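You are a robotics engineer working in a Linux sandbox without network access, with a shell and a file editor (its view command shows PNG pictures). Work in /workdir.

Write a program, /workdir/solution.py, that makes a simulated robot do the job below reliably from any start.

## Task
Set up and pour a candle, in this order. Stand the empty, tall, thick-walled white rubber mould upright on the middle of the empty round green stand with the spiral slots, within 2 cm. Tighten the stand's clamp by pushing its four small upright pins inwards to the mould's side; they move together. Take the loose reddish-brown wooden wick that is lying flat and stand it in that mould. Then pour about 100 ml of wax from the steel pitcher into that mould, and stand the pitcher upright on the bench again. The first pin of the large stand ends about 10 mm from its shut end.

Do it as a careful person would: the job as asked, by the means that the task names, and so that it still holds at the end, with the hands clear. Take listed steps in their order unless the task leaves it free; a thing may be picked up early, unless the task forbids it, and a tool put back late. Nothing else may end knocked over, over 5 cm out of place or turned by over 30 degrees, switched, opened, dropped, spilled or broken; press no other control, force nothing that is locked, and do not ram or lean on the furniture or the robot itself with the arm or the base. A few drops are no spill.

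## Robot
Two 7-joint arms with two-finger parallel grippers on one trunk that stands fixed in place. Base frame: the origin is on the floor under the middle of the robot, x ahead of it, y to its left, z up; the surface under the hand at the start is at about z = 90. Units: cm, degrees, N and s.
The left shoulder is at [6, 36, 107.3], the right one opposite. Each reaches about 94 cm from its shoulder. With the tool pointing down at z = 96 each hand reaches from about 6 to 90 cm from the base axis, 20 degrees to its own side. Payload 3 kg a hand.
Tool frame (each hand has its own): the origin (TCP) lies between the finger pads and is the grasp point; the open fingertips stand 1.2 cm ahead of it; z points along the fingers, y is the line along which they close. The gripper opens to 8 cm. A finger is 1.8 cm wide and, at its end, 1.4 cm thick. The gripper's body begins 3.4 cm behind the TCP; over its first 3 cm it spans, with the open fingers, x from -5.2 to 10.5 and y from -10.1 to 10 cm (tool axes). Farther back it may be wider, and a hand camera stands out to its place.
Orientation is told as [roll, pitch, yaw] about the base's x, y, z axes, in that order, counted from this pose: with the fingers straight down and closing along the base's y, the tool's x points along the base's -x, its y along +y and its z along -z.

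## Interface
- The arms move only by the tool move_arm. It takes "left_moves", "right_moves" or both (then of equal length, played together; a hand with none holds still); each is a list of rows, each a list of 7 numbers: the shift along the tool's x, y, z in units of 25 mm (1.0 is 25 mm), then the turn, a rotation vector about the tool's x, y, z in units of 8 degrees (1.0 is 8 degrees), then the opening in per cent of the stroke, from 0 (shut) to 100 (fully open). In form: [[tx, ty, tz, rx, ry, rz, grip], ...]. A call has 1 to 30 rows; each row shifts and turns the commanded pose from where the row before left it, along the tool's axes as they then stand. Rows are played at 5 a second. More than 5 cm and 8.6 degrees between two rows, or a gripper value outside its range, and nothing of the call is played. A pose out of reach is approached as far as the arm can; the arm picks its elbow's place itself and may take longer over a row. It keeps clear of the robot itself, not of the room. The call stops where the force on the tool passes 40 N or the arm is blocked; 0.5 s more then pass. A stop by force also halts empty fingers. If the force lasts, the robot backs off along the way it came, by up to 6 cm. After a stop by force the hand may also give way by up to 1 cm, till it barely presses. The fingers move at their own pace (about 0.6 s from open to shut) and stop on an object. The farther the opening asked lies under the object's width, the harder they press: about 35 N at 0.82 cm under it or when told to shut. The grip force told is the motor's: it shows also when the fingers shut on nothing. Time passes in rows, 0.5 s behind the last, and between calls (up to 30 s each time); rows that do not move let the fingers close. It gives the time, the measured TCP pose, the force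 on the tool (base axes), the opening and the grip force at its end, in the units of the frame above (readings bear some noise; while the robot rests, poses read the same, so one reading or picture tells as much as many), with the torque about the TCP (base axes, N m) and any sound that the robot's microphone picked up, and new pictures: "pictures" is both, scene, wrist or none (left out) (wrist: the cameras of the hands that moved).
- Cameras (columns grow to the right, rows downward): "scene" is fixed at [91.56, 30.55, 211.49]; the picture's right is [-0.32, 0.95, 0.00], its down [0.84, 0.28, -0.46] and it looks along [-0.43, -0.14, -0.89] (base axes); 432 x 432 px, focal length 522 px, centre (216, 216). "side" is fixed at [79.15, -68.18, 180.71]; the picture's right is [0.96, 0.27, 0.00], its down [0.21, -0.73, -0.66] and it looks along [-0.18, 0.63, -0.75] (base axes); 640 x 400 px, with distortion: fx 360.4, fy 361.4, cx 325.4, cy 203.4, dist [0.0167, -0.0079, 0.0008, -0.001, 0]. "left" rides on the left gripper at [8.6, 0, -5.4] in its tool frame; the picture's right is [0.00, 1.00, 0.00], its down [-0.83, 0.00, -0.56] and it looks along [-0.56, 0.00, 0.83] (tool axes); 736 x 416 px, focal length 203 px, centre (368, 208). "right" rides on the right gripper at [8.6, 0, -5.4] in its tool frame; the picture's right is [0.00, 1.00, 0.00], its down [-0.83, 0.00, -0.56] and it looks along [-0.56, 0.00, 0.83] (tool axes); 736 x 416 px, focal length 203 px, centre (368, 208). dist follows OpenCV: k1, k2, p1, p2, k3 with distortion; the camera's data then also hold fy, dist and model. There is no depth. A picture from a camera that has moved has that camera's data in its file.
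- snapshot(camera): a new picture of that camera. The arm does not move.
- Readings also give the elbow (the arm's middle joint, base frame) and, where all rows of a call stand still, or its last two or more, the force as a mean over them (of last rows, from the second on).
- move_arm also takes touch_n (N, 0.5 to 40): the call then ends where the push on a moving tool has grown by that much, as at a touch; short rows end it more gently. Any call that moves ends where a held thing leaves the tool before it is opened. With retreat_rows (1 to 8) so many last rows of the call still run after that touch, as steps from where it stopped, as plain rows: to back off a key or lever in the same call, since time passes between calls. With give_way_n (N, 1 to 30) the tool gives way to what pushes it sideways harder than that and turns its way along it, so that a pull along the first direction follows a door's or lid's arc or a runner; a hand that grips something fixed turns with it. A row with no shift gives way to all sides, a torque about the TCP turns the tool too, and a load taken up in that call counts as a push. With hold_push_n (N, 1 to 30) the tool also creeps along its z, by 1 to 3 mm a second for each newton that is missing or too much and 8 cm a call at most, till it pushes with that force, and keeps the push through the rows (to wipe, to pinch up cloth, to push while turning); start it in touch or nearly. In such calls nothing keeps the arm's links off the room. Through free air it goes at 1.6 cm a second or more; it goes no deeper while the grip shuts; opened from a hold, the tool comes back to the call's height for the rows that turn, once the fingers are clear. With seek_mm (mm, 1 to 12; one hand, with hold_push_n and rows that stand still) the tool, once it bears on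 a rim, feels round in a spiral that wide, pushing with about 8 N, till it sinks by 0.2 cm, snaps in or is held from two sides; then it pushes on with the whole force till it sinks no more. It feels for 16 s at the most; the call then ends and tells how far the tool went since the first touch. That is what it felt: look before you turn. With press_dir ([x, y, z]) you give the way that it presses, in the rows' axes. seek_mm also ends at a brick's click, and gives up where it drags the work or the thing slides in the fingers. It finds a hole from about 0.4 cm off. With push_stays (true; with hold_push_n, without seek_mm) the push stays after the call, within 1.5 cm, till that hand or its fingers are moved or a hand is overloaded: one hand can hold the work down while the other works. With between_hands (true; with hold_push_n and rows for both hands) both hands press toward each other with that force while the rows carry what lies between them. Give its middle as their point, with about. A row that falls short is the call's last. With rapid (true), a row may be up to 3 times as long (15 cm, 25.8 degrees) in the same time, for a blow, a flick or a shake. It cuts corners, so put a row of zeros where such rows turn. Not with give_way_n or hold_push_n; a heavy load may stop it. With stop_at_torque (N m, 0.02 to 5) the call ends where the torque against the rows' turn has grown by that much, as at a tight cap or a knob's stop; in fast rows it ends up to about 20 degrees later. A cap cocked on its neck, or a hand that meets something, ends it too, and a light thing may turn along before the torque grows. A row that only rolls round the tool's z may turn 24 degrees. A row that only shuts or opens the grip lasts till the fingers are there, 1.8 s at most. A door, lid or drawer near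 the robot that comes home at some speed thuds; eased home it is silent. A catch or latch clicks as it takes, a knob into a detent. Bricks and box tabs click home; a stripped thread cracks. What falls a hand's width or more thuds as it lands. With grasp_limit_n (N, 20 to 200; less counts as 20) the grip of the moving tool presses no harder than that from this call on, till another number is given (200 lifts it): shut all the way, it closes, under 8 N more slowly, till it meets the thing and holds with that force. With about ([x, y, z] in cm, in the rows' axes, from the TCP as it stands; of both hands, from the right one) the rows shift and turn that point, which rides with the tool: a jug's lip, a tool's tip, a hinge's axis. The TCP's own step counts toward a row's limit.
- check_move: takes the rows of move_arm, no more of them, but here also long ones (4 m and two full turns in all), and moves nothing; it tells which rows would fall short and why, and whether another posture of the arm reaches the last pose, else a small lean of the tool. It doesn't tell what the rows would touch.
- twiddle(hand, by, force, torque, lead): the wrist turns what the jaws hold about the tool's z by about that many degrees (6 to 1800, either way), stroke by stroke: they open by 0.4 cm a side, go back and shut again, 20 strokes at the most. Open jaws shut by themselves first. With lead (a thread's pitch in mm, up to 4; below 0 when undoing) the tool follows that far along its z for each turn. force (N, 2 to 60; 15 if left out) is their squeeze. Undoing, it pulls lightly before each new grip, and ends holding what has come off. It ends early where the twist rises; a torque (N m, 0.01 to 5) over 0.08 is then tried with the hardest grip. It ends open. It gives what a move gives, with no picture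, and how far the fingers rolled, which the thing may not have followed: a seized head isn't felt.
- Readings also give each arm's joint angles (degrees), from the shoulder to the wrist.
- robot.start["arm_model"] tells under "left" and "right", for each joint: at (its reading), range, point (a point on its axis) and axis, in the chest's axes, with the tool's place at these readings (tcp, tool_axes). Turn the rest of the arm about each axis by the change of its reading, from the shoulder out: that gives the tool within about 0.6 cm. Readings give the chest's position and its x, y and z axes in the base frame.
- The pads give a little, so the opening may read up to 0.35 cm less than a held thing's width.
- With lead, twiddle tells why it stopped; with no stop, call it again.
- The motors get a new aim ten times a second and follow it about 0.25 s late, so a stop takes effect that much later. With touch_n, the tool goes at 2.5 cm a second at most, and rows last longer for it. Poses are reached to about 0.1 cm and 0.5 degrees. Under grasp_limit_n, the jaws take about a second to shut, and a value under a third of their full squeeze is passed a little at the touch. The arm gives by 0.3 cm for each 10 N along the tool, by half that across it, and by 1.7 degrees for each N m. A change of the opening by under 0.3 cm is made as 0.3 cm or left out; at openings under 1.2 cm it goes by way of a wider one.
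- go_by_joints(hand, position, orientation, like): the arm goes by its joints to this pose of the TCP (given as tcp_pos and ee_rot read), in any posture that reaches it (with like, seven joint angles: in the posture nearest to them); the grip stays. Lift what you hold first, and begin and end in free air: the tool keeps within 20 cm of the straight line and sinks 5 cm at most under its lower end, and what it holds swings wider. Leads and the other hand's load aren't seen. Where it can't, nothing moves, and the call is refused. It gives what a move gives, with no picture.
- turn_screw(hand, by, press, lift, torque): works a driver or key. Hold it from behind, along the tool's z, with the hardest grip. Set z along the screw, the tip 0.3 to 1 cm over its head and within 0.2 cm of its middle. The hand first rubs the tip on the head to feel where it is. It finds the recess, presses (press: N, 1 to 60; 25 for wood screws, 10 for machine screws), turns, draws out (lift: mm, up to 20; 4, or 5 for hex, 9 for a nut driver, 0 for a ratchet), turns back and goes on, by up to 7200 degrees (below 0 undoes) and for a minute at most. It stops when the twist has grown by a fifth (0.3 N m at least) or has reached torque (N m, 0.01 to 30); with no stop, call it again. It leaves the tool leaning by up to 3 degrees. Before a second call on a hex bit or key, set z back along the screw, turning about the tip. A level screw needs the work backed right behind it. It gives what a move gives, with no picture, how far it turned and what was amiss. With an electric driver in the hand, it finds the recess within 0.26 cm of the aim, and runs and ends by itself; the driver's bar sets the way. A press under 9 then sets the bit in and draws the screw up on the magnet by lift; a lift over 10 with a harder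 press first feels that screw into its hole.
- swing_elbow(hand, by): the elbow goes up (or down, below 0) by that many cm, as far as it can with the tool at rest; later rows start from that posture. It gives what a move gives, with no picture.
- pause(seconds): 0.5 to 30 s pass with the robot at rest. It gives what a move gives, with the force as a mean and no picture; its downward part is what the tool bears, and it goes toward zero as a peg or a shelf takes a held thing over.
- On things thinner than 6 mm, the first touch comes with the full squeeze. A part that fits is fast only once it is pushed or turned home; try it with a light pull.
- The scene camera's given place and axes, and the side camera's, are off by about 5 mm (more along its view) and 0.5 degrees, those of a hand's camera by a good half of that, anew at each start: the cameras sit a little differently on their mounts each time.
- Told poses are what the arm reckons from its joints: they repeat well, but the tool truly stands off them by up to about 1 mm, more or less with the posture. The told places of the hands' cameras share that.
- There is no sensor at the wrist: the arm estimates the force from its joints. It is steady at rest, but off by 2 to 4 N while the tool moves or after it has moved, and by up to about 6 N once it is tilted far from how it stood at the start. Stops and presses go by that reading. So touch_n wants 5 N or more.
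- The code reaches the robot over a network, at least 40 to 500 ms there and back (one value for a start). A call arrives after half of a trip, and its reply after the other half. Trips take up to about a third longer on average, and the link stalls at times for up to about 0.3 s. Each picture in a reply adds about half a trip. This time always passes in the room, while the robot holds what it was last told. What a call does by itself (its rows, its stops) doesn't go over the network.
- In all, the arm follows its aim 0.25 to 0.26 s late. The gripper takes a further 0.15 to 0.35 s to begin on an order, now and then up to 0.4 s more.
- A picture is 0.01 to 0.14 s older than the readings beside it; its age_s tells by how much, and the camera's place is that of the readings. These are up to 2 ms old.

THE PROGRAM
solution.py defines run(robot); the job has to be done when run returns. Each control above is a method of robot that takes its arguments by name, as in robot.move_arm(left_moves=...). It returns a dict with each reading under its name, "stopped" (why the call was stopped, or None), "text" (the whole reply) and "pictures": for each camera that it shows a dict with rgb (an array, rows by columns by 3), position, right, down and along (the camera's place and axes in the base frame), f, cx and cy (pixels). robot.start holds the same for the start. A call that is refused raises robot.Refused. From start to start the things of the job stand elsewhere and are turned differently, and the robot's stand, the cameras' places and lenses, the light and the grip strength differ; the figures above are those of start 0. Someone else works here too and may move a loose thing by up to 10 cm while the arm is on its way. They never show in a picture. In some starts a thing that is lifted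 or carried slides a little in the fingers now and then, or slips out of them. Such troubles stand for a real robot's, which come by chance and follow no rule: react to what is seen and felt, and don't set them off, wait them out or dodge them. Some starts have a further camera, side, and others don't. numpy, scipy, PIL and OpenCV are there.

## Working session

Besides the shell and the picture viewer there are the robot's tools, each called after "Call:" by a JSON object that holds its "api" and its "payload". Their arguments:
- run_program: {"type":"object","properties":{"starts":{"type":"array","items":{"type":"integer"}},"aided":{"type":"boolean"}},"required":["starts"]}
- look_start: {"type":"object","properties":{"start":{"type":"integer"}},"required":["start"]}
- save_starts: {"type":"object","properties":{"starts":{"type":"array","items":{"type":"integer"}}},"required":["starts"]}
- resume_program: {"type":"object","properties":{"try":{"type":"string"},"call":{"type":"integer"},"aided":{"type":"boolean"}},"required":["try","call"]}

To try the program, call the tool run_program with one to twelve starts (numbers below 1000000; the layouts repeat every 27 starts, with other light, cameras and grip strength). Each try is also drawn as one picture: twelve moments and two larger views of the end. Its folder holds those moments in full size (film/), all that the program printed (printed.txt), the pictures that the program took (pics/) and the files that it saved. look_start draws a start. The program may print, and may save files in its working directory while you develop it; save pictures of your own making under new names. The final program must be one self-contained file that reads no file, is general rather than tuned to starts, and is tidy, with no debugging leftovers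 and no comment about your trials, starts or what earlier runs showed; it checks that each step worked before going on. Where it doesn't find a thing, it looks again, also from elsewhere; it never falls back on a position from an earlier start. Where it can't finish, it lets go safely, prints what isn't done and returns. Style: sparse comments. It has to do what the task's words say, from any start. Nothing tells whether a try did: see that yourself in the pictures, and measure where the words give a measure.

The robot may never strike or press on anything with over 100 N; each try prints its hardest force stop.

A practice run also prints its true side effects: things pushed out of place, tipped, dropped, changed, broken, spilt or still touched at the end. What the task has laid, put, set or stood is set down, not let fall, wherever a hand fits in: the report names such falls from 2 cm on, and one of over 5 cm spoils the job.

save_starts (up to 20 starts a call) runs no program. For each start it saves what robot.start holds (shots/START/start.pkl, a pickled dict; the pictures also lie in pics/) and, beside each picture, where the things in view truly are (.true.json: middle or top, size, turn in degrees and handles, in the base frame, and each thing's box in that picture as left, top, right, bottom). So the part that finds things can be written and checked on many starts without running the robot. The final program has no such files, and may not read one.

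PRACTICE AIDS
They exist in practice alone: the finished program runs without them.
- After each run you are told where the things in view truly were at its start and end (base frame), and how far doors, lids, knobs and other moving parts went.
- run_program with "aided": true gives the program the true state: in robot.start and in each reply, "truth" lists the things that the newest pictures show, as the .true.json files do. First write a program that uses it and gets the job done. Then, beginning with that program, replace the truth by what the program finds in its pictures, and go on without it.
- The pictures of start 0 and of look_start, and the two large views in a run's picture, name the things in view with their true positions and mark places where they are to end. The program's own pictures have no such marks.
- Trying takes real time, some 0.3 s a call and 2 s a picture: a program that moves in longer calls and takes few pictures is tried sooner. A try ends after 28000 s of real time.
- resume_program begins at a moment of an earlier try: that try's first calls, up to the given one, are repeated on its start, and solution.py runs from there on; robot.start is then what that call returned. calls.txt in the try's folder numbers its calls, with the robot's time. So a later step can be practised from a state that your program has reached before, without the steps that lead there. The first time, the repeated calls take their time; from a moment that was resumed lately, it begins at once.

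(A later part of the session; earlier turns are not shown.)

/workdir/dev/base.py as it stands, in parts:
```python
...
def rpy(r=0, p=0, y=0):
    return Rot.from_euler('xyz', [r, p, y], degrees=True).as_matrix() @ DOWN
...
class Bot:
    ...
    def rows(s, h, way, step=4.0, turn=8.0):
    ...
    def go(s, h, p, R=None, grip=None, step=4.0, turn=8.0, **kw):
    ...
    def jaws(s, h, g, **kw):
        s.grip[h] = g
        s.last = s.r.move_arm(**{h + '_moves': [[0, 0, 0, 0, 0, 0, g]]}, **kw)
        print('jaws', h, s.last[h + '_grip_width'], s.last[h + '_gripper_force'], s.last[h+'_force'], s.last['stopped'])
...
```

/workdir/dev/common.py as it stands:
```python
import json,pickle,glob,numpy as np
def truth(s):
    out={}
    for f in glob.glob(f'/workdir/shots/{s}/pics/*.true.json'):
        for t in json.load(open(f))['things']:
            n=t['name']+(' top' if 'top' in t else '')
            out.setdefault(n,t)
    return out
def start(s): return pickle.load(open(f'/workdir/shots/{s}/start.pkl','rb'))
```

Call:
{"api": "run_program", "payload": {"starts": [0], "aided": true}}

```text
start 0: the program ran to its end; ended at 32 s after 30 calls; force stops 0; side effects: none; picture: runs/003_start0/film.png
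truly, at the start (base frame, cm): spare candle mould middle [60.6, -15.2, 93.5], turned 174.0 degrees; large centring stand top [50.0, 10.0, 91.5], turned -95.0 degrees; first pin of the large stand middle [50.0, 4.3, 91.9], slid to -0.5 (shut -0.6, open 1.9); spare wooden wick middle [40.0, 2.4, 90.4], turned 0.0 degrees; steel pouring pitcher middle [41.4, 45.1, 96.0], turned -75.0 degrees; bench casting area top [68.5, 10.0, 90.0], turned -90.0 degrees; thank-you card middle [60.5, 37.5, 90.0], turned -96.0 degrees; third pin of the large stand middle [50.0, 15.6, 91.9], slid to -0.5 (shut -0.6, open 1.9); small candle middle [73.8, 29.7, 93.3], turned 10.0 degrees; small flat lid mould middle [67.3, 22.0, 90.5], turned -90.0 degrees; second pin of the large stand middle [55.6, 9.9, 91.9], slid to -0.5 (shut -0.6, open 1.9); large stand spiral plate middle [50.0, 9.9, 91.2], turned to -14.0 degrees (shut -14.0, open 51.0); ink pad middle [59.9, 50.5, 90.7], turned -90.0 degrees; fourth pin of the large stand middle [44.4, 10.0, 91.9], slid to -0.5 (shut -0.6, open 1.9); large centring stand middle [50.0, 10.0, 90.4], turned -90.0 degrees; wick bar middle [84.5, 33.4, 98.7], turned -91.0 degrees
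truly, at the end (base frame, cm): spare candle mould middle [60.6, -15.2, 93.5], turned 174.0 degrees; large centring stand top [50.0, 10.0, 91.5], turned -95.0 degrees; first pin of the large stand middle [50.0, 4.3, 91.9], slid to -0.5 (shut -0.6, open 1.9); spare wooden wick middle [40.0, 2.4, 90.4], turned 0.0 degrees; steel pouring pitcher middle [41.4, 45.1, 96.0], turned -75.0 degrees; bench casting area top [68.5, 10.0, 90.0], turned -90.0 degrees; ink pad middle [59.9, 50.5, 90.7], turned -90.0 degrees; gift box lid middle [62.5, 66.0, 91.0], turned -87.0 degrees; ink pad lid middle [67.2, 50.5, 90.3], turned to 180.0 degrees (shut 0.0, open 180.0); thank-you card middle [60.5, 37.5, 90.0], turned -96.0 degrees; mixing cup middle [76.0, 60.0, 93.8], turned -90.0 degrees; vibrating plate middle [67.0, -46.0, 98.9], slid to 0.0 (shut -0.2, open 0.5); vibrator switch middle [57.5, -47.0, 92.9], turned to -0.0 degrees (shut 0.0, open 50.0); fourth pin of the large stand middle [44.4, 10.0, 91.9], slid to -0.5 (shut -0.6, open 1.9); large stand spiral plate middle [50.0, 9.9, 91.2], turned to -14.0 degrees (shut -14.0, open 51.0); second pin of the large stand middle [55.6, 9.9, 91.9], slid to -0.5 (shut -0.6, open 1.9)
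truly, parts that move: first pin of the large stand slides from -6 (shut) to 19 (open) mm: -5 at the start, -5 to -5 on the way, -5 at the end; third pin of the large stand slides from -6 (shut) to 19 (open) mm: -5 at the start, -5 to -5 on the way, -5 at the end; second pin of the large stand slides from -6 (shut) to 19 (open) mm: -5 at the start, -5 to -5 on the way, -5 at the end; large stand spiral plate turns from -14 (shut) to 51 (open) degrees: -14 at the start, -14 to -14 on the way, -14 at the end; fourth pin of the large stand slides from -6 (shut) to 19 (open) mm: -5 at the start, -5 to -5 on the way, -5 at the end; ink pad lid turns from 0 (shut) to 180 (open) degrees: 180 at the start, 180 to 180 on the way, 180 at the end; vibrating plate slides from -2 (shut) to 5 (open) mm: 0 at the start, 0 to 0 on the way, 0 at the end; vibrator switch turns from 0 (shut) to 50 (open) degrees: -0 at the start, -0 to -0 on the way, -0 at the end
init_subclass__', '__le__', '__lt__', '__module__', '__ne__', '__new__', '__reduce__', '__reduce_ex__', '__repr__', '__setattr__', '__sizeof__', '__static_attributes__', '__str__', '__subclasshook__', '__weakref__', '_answer', '_n', 'start']
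go left t 2.2 [ 50  45 125] err [-0.03 -0.09  0.01] 0.0 F [-0.8, 2.7, -0.7] w 7.99 [-3.8, -19.7, -6.2, 113.1, -2.1, 86.4, -9.6]
go right t 4.0 [ 58.6 -15.2 107. ] err [-0.04  0.01  0.04] 0.35 F [1.4, -0.1, 0.0] w 7.99 [16.1, 14.8, 3.6, 96.7, 5.7, 87.2, 18.2]
dict_keys(['stopped', 'text', 'taken', 'truth', 'pictures'])
taken
go right t 5.9 [ 50.  -15.2 101. ] err [ 0.01 -0.01  0.03] 0.14 F [0.3, 2.3, -1.7] w 7.99 [17.3, -12.2, 8.9, 147.9, -15.2, 27.0, 39.0]
go right t 7.9 [ 50   0 110] err [-0.01  0.04 -0.09] 0.22 F [-0.2, 1.6, -1.1] w 7.99 [24.9, 2.6, 14.7, 111.2, -0.8, 66.4, 39.7]
go right t 9.3 [52 10 98] err [0.07 0.02 0.02] 0.4 F [-0.3, -0.5, -0.1] w 7.99 [29.4, 27.9, 16.4, 93.3, -0.7, 67.1, 45.2]
go right t 10.5 [50.  10.  95.5] err [ 0.02 -0.05 -0.02] 0.5 F [0.8, 1.6, 0.6] w 7.99 [32.4, 22.9, 15.1, 105.9, -6.8, 52.1, 50.4]
go right t 11.9 [43.  10.  95.5] err [ 0.03 -0.06 -0.05] 0.4 F [1.2, 0.4, -1.4] w 7.99 [34.9, 15.5, 16.9, 117.2, -6.4, 47.9, 55.5]
go right t 13.3 [41  2 95] err [-0.06  0.03  0.01] 0.24 F [0.1, 3.3, -0.9] w 7.99 [31.0, 4.5, 16.4, 132.7, -2.2, 43.0, 48.9]
go right t 14.8 [41 -3 93] err [-0.02 -0.02  0.09] 0.14 F [0.8, 1.6, -1.9] w 7.99 [28.6, 1.3, 14.7, 140.2, -0.7, 38.6, 43.7]
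go right t 17.2 [41 -3 93] err [ 0.05  0.04 -0.1 ] 0.36 F [0.9, -0.3, 0.6] w 7.99 [27.4, 1.7, 15.9, 140.0, -0.8, 38.5, -16.4]
go right t 20.0 [ 45 -20 120] err [-0.11 -0.23  0.01] 0.51 F [0.1, 1.7, -1.9] w 7.99 [12.6, -25.6, 7.6, 125.5, 3.6, 79.9, 19.2]
go left t 22.2 [ 43  45 112] err [-0.01  0.01  0.04] 0.36 F [1.0, 1.6, -0.2] w 7.99 [-4.9, -22.2, -6.3, 132.1, -5.2, 84.5, -9.3]
go left t 23.8 [ 34  47 108] err [ 0.02  0.05 -0.07] 0.51 F [1.4, -0.3, -1.8] w 7.99 [-10.3, -55.1, -12.6, 164.1, -7.9, 61.3, -15.0]
go left t 26.8 [ 30  47 102] err [0.34 0.12 0.56] 0.87 F [2.9, 1.7, -1.6] w 7.99 [-85.9, -98.8, 49.2, 173.8, 69.2, 99.0, -77.7]
go left t 28.2 [ 30  47 112] err [0.02 0.01 0.09] 0.2 F [-0.1, 1.5, -1.4] w 7.99 [-84.4, -86.6, 31.1, 162.8, 51.0, 95.9, -72.5]
go left t 30.9 [ 41  50 112] err [ 0.03  0.06 -0.03] 0.41 F [0.4, 1.0, -0.1] w 7.99 [-82.9, -51.7, 47.4, 140.2, 36.0, 82.5, -129.7]
go left t 32.2 [ 41  57 108] err [-0.06 -0.13  0.01] 0.14 F [1.2, 1.1, -0.1] w 7.99 [-91.2, -42.8, 52.2, 140.7, 34.3, 72.3, -134.5]
```

```bash
cd /workdir; ls runs/003_start0 runs/003_start0/*/; cat runs/003_start0/calls.txt | head -20; cat > dev/mont.py <<'E'
import sys,cv2,numpy as np,glob,os
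# mont.py out cols scale files...
out,cols,sc=sys.argv[1],int(sys.argv[2]),float(sys.argv[3])
ims=[]
for f in sys.argv[4:]:
    im=cv2.imread(f); im=cv2.resize(im,None,fx=sc,fy=sc,interpolation=cv2.INTER_CUBIC if sc>1 else cv2.INTER_AREA)
    cv2.putText(im,os.path.basename(f)[:-4],(5,20),0,0.6,(0,0,255),2); ims.append(im)
H=max(i.shape[0] for i in ims);W=max(i.shape[1] for i in ims)
ims=[cv2.copyMakeBorder(i,0,H-i.shape[0],0,W-i.shape[1],0) for i in ims]
while len(ims)%cols: ims.append(np.zeros_like(ims[0]))
cv2.imwrite(out,np.vstack([np.hstack(ims[i:i+cols]) for i in range(0,len(ims),cols)]))
E
python3 dev/mont.py view/a.png 2 1 $(ls runs/003_start0/pics/*_right.png | tail -8); python3 dev/mont.py view/b.png 2 1 $(ls runs/003_start0/pics/*_left.png | tail -5)
```

```text
runs/003_start0:
calls.txt
film
film.png
pics
printed.txt
solution.py

runs/003_start0/film/:
00_0s.png
01_6s.png
02_6s.png
03_12s.png
04_12s.png
05_17s.png
06_17s.png
07_22s.png
08_22s.png
09_28s.png
10_28s.png
11_32s.png

runs/003_start0/pics/:
000_left.json
000_left.png
000_right.json
000_right.png
000_scene.json
000_scene.png
000_side.json
000_side.png
003_right.json
003_right.png
006_right.json
006_right.png
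009_right.json
009_right.png
011_right.json
011_right.png
014_right.json
014_right.png
016_right.json
016_right.png
018_right.json
018_right.png
021_right.json
021_right.png
024_left.json
024_left.png
027_left.json
027_left.png
029_left.json
029_left.png
033_left.json
033_left.png
035_left.json
035_left.png
1 2.2 s move_arm
2 4.0 s move_arm
3 4.1 s snapshot
4 5.9 s move_arm
5 6.0 s snapshot
6 7.9 s move_arm
7 9.3 s move_arm
8 9.4 s snapshot
9 10.5 s move_arm
10 10.8 s snapshot
11 11.9 s move_arm
12 12.0 s snapshot
13 13.3 s move_arm
14 13.5 s snapshot
15 14.8 s move_arm
16 14.9 s snapshot
17 17.2 s move_arm
18 17.3 s snapshot
19 20.0 s move_arm
20 22.2 s move_arm
```

View /workdir/view/a.png

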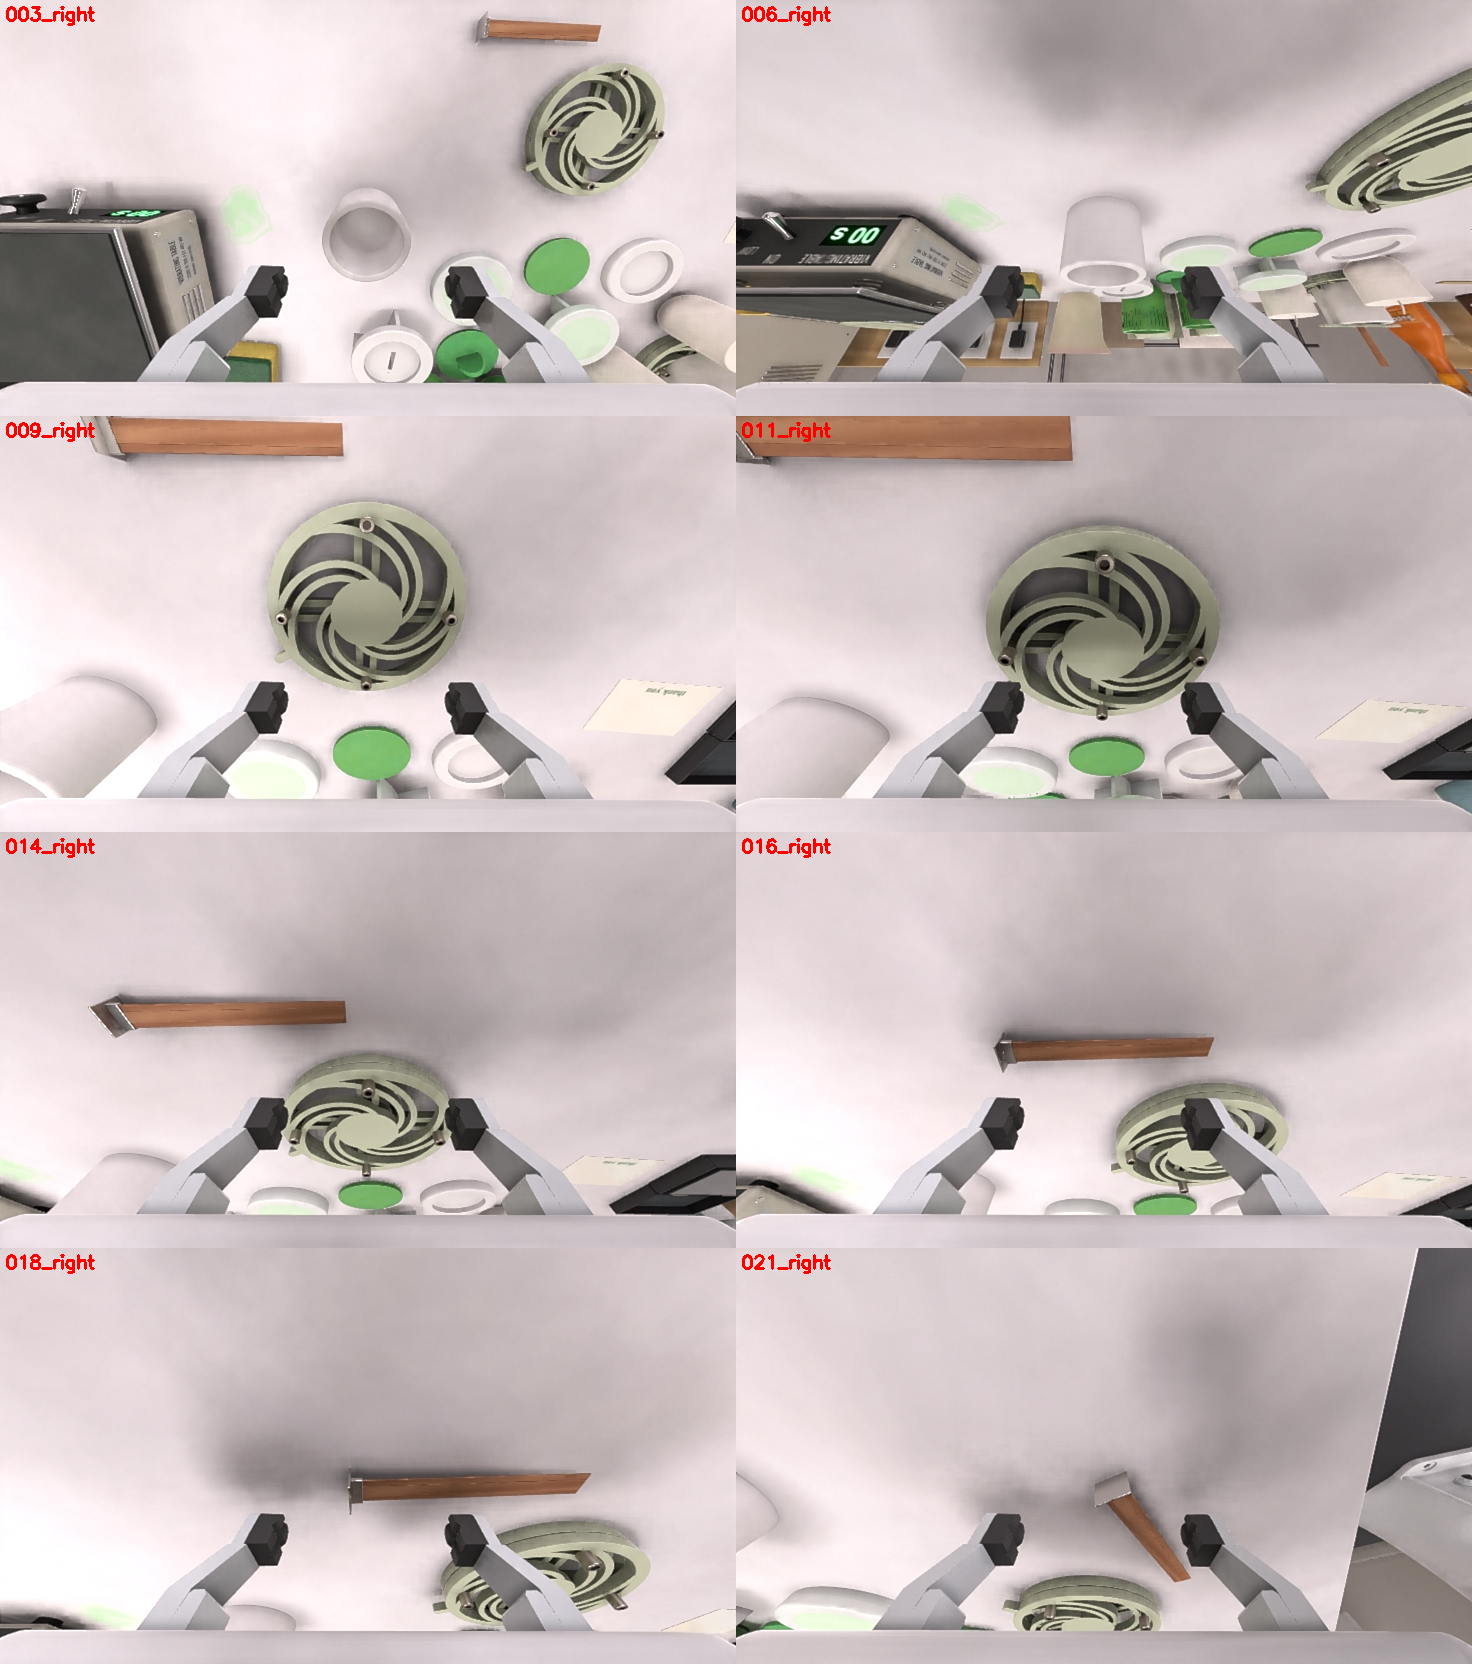

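View /workdir/view/b.png

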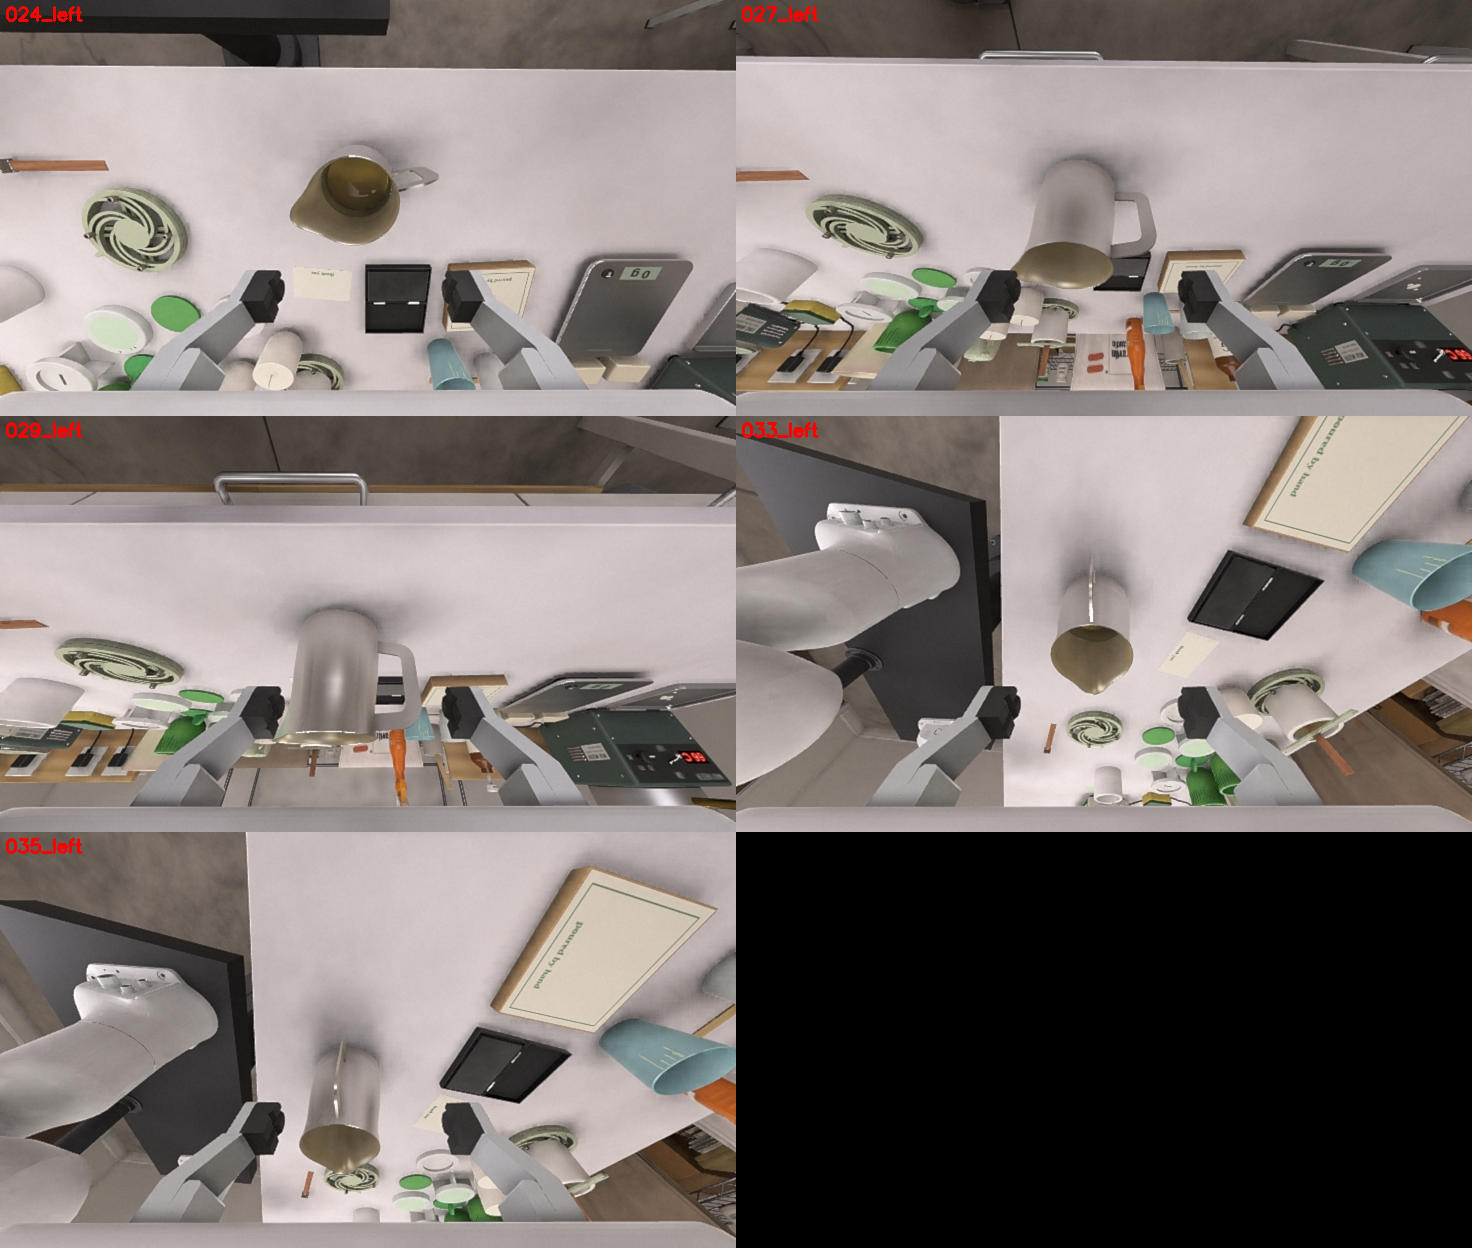

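```bash
cd /workdir; cat > dev/crop.py <<'E'
import sys,cv2,numpy as np
# crop.py out scale cols  file:x0,y0,x1,y1 ...
out,sc,cols=sys.argv[1],int(sys.argv[2]),int(sys.argv[3]); ims=[]
for a in sys.argv[4:]:
    f,b=a.split(':'); x0,y0,x1,y1=map(int,b.split(','))
    im=cv2.resize(cv2.imread(f)[y0:y1,x0:x1],None,fx=sc,fy=sc,interpolation=cv2.INTER_CUBIC)
    for x in range((x0+19)//20*20,x1,20): cv2.line(im,(int((x-x0+.5)*sc),0),(int((x-x0+.5)*sc),8),(0,0,255),1); cv2.putText(im,str(x),(int((x-x0+.5)*sc)-10,20),0,0.4,(0,0,255),1)
    for y in range((y0+19)//20*20,y1,20): cv2.line(im,(0,int((y-y0+.5)*sc)),(8,int((y-y0+.5)*sc)),(0,0,255),1); cv2.putText(im,str(y),(10,int((y-y0+.5)*sc)+4),0,0.4,(0,0,255),1)
    ims.append(im)
H=max(i.shape[0] for i in ims);W=max(i.shape[1] for i in ims)
ims=[cv2.copyMakeBorder(i,0,H-i.shape[0],0,W-i.shape[1],0) for i in ims]
while len(ims)%cols: ims.append(np.zeros_like(ims[0]))
cv2.imwrite(out,np.vstack([np.hstack(ims[i:i+cols]) for i in range(0,len(ims),cols)]))
E
P=runs/003_start0/pics; python3 dev/crop.py view/a.png 4 2 $P/024_left.png:275,120,455,270 $P/027_left.png:260,145,440,300 $P/029_left.png:260,180,440,340 $P/033_left.png:270,130,450,290
python3 dev/crop.py view/b.png 5 2 $P/014_right.png:80,145,220,220 $P/018_right.png:330,205,470,280 $P/021_right.png:340,210,480,340 $P/003_right.png:300,170,440,300 $P/014_right.png:290,215,430,345 $P/018_right.png:520,260,660,370
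```

```text
(no output)
```

View /workdir/view/a.png

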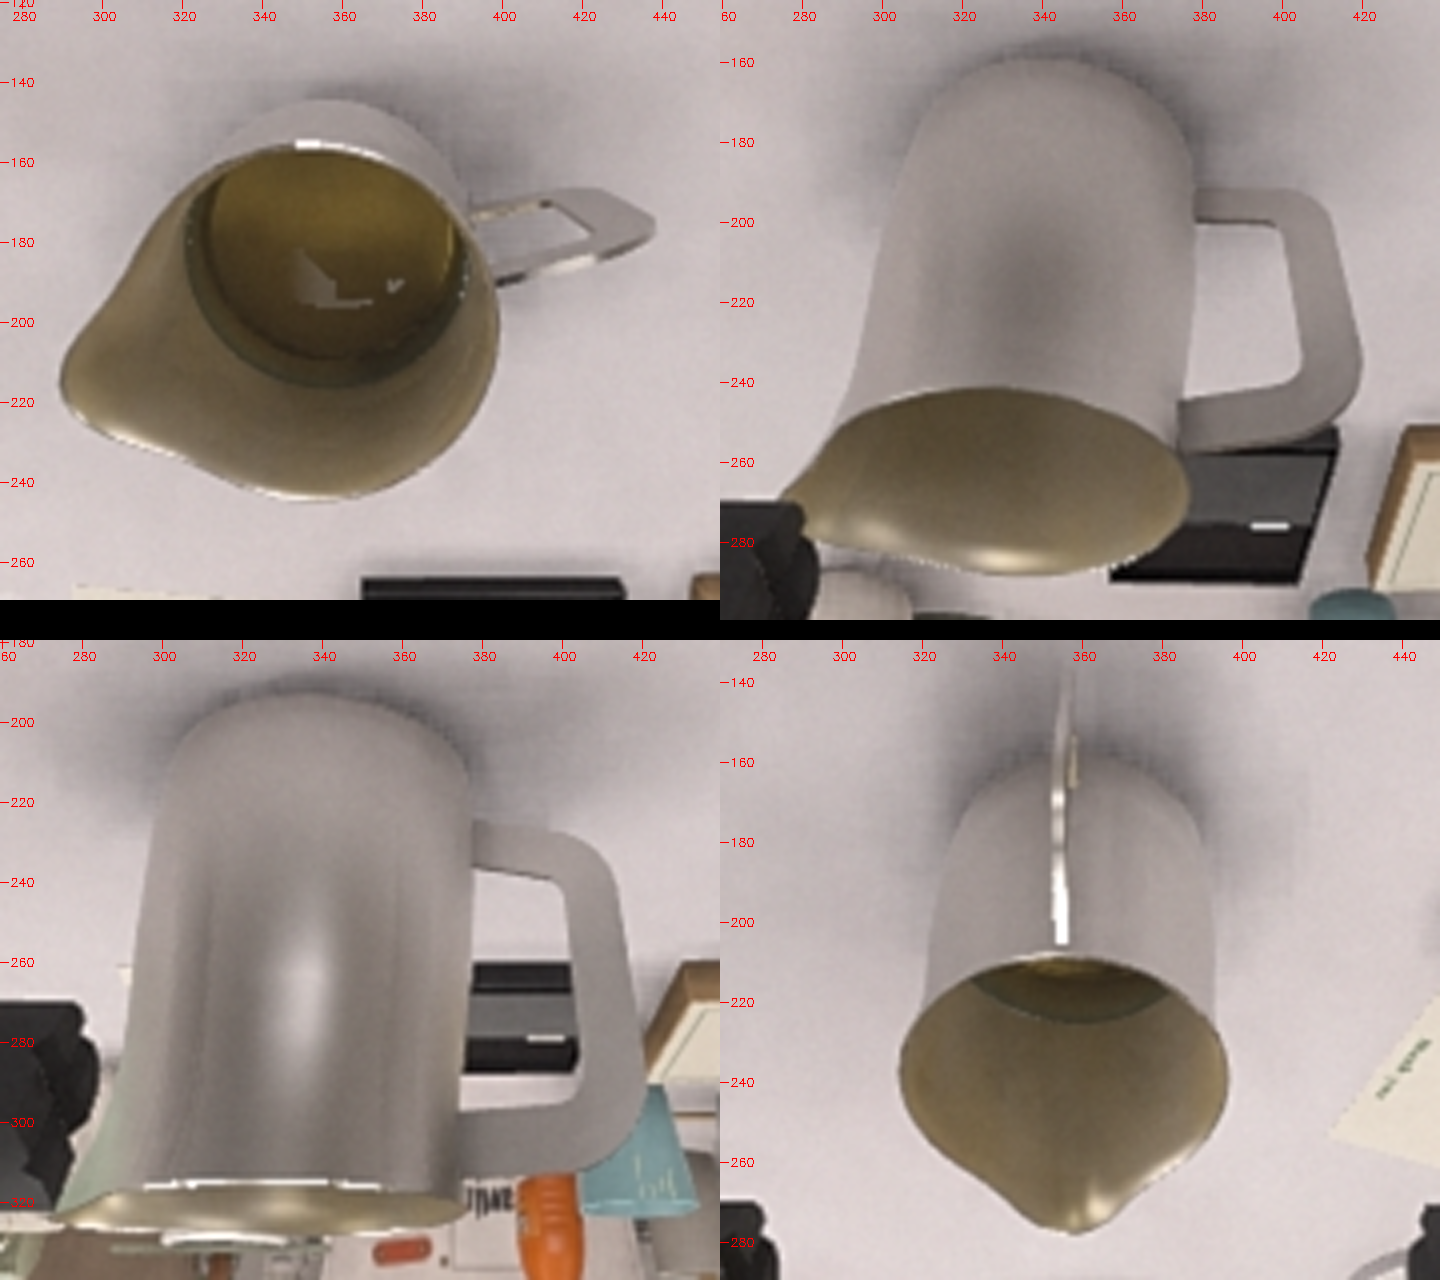

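View /workdir/view/b.png

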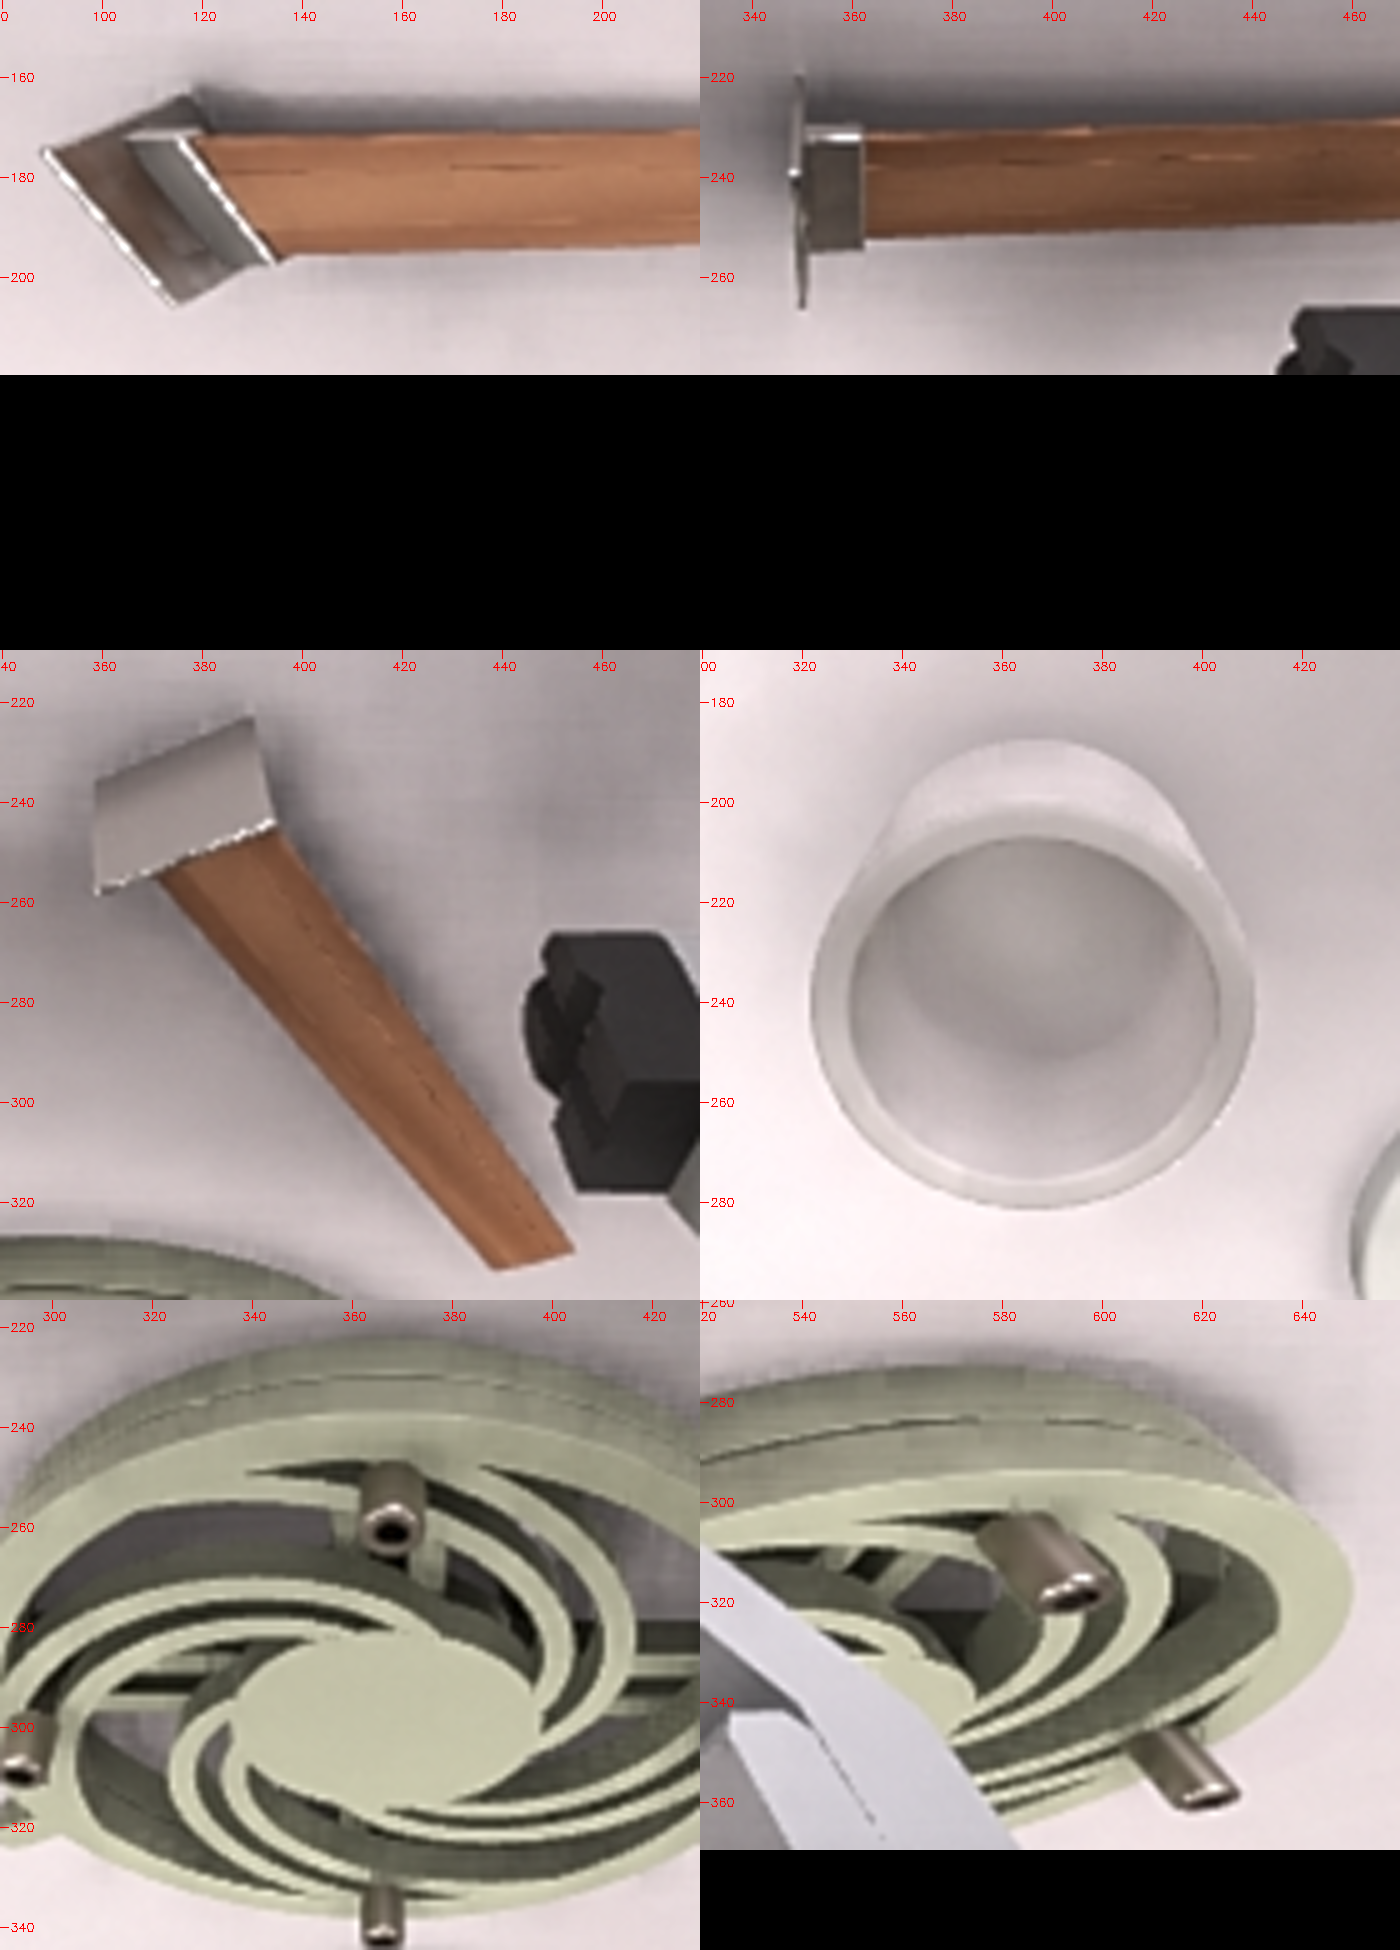

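```bash
cd /workdir; cat >> dev/common.py <<'E'
import cv2
def load(f):
    f=f.replace('.png','').replace('.json','')
    d=json.load(open(f+'.json')); d={k:(np.array(v) if isinstance(v,list) else v) for k,v in d.items()}
    d['rgb']=cv2.imread(f+'.png')[:,:,::-1].copy(); return d
def ray(c,u,v): 
    return c['along']+c['right']*(u-c['cx'])/c['f']+c['down']*(v-c['cy'])/c['f']
def onplane(c,u,v,p0,n):
    d=ray(c,u,v); return c['position']+d*((np.array(p0)-c['position'])@n)/(d@n)
def onz(c,u,v,z): return onplane(c,u,v,[0,0,z],np.array([0,0,1.]))
def proj(c,P):
    d=np.asarray(P,float)-c['position']; z=d@c['along']
    return np.stack([c['cx']+c['f']*(d@c['right'])/z,c['cy']+c['f']*(d@c['down'])/z],-1)
def tri(obs):
    A=np.zeros((3,3));b=np.zeros(3)
    for c,u,v in obs:
        d=ray(c,u,v);d/=np.linalg.norm(d);M=np.eye(3)-np.outer(d,d);A+=M;b+=M@c['position']
    return np.linalg.solve(A,b)
E
cd dev; python3 -c "
from common import *
np.set_printoptions(precision=2,suppress=True)
P='../runs/003_start0/pics/'
c24,c27,c29,c33=[load(P+n) for n in ['024_left','027_left','029_left','033_left']]
o=np.array([41.4,45.1,90]); a=np.radians(-75); ex=np.array([np.cos(a),np.sin(a),0]); ey=np.array([-np.sin(a),np.cos(a),0])
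def loc(p): return np.array([(p-o)@ex,(p-o)@ey,p[2]-90])
print('tip',loc(tri([(c24,289,215),(c33,357,278),(c29,273,325)])))
for n,uv in [('r',(399,200)),('t',(355,156)),('b',(355,245)),('tip',(289,215))]: print(n,loc(onz(c24,*uv,102)))
for n,uv in [('l',(314,238)),('r',(397,238)),('t',(355,208)),('tip',(357,278))]: print(n,loc(onz(c33,*uv,102)))
print('handle')
for uv in [(377,224),(400,228),(412,240),(418,270),(421,292),(416,305),(405,312),(375,314),(375,297),(400,295),(405,288),(403,260),(400,240),(377,235)]: print(uv,loc(onplane(c29,*uv,o,ey)))
for uv in [(378,191),(403,192),(411,200),(420,235),(410,252),(375,258),(375,245),(403,239),(400,201),(378,199)]: print(uv,loc(onplane(c27,*uv,o,ey)))
print('body')
for uv in [(377,220),(376,280),(375,320),(299,220),(293,280),(288,315),(280,310),(273,324)]: print(uv,loc(onplane(c29,*uv,o,ey)))
c14,c18,c21,c3,c9,c11,c16,c6=[load(P+n+'_right') for n in ['014','018','021','003','009','011','016','006']]
print('pin top',tri([(c14,366.5,261),(c18,594,318),(c9,367,109),(c11,369,148)]))
print('pin w',np.linalg.norm(onz(c14,360,258,92.8)-onz(c14,374,258,92.8)))
print('mould',[onz(c3,*uv,97) for uv in [(322,240),(411,240),(366,200),(366,282),(329.5,240),(404,240),(366,206.5),(366,276)]])
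print('wick',[onz(c21,*uv,90.05) for uv in [(439,334),(455,330),(358,236),(390,222.5)]],[onz(c21,*uv,91.5) for uv in [(358,258.5),(395,244)]])
"

```

```text
tip [ 7.21 -0.47 12.04]
r [-2.8   0.69 12.  ]
t [-0.05 -4.03 12.  ]
b [ 2.31  4.06 12.  ]
tip [ 7.3  -0.53 12.  ]
l [ 0.54 -4.57 12.  ]
r [ 0.53  3.87 12.  ]
t [-3.17 -0.27 12.  ]
tip [ 7.02 -0.38 12.  ]
handle
(377, 224) [-3.25  0.    2.11]
(400, 228) [-5.86 -0.    3.07]
(412, 240) [-6.97  0.    4.72]
(418, 270) [-7.12  0.    7.97]
(421, 292) [-7.09  0.    9.98]
(416, 305) [-6.5  -0.   11.02]
(405, 312) [-5.48 -0.   11.53]
(375, 314) [-2.79  0.   11.57]
(375, 297) [-2.82  0.   10.14]
(400, 295) [-5.18 -0.   10.11]
(405, 288) [-5.7  -0.    9.53]
(403, 260) [-5.8   0.    6.81]
(400, 240) [-5.72 -0.    4.55]
(377, 235) [-3.21 -0.    3.57]
(378, 191) [-3.33  0.    2.02]
(403, 192) [-6.33  0.    3.13]
(411, 200) [-7.04  0.    4.76]
(420, 235) [-7.16  0.    9.75]
(410, 252) [-5.98 -0.   11.44]
(375, 258) [-2.77  0.   11.55]
(375, 245) [-2.79  0.   10.11]
(403, 239) [-5.53  0.    9.91]
(400, 201) [-5.82  0.    4.59]
(378, 199) [-3.28  0.    3.52]
body
(377, 220) [-3.26 -0.    1.55]
(376, 280) [-2.96  0.    8.57]
(375, 320) [-2.78  0.   12.05]
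(299, 220) [ 7.53 -0.   -0.33]
(293, 280) [ 6.44 -0.    7.79]
(288, 315) [ 6.14  0.   11.27]
(280, 310) [ 7.2  -0.   10.76]
(273, 324) [ 7.63 -0.   12.  ]
pin top [44.04  9.96 92.39]
pin w 0.8136800506432574
mould [array([ 60.02, -19.59,  97.  ]), array([ 59.98, -11.1 ,  97.  ]), array([ 56.1, -15.4,  97. ]), array([ 64.56, -15.38,  97.  ]), array([ 60.02, -18.88,  97.  ]), array([ 59.99, -11.77,  97.  ]), array([ 56.71, -15.4 ,  97.  ]), array([ 63.88, -15.39,  97.  ])]
wick [array([40.62,  8.62, 90.05]), array([39.25,  8.62, 90.05]), array([40.83, -4.26, 90.05]), array([38.9 , -4.23, 90.05])] [array([40.87, -4.09, 91.5 ]), array([38.87, -4.07, 91.5 ])]
```

```bash
cd /workdir; cat >> dev/base.py <<'E'
def lean(yaw, tilt):
    # tilt > 0: the hand leans away from the camera side (camera comes over the TCP)
    return rpy(0, tilt, yaw)
def tr(r, *names):
    for t in r.get('truth', []) if isinstance(r.get('truth'), list) else r.get('truth', {}).get('things', []):
        if any(n in t['name'] for n in names): print('   T', {k: v for k, v in t.items() if k not in ('box', 'size', 'axis', 'moves', 'shut_open')})
def look(b, cam, *names):
    r = b.r.snapshot(camera=cam); tr(r, *names); return r['pictures'][cam]
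E
cat dev/base.py > solution.py; cat >> solution.py <<'E'
def run(robot):
    b = Bot(robot)
    M = np.array([60.6, -15.2]); S = np.array([50, 10.0])
    b.go('left', [50, 40, 120], rpy())
    b.go('right', [M[0], M[1]-3.93, 103], rpy(), grip=45); look(b, 'right', 'spare candle')
    b.go('right', [M[0], M[1]-3.93, 95.3], step=2, touch_n=8)
    b.jaws('right', 0); look(b, 'right', 'spare candle')
    b.go('right', [M[0], M[1]-3.93, 99.5], step=2); look(b, 'right', 'spare candle')
    print(robot.pause(seconds=0.5)['text'])
    b.go('right', [S[0], S[1]-3.93, 99.5], step=3); look(b, 'right', 'spare candle'); look(b, 'side')
    r = b.go('right', [S[0], S[1]-3.93, 96.3], step=0.5, touch_n=6); look(b, 'right', 'spare candle')
    print(r['text'])
    b.jaws('right', 40); look(b, 'right', 'spare candle')
    b.go('right', [S[0], S[1]-3.93, 106], step=2); look(b, 'right', 'spare candle', 'large cent', 'first pin')
    for yaw in (-90, -70, -50, 180, 0):
        R = rpy(0, 45, yaw); d = np.array([np.cos(np.radians(yaw)), np.sin(np.radians(yaw)), 0])
        p = np.array([S[0], S[1], 93.3]) + d * 8
        way = [(p + [0, 0, 12], rpy(0, 0, yaw/2)), (p + [0, 0, 12], R), (p, R)]
        print(yaw, robot.check_move(right_moves=b.rows('right', way, 100, 170)))
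E
```

```text
(no output)
```

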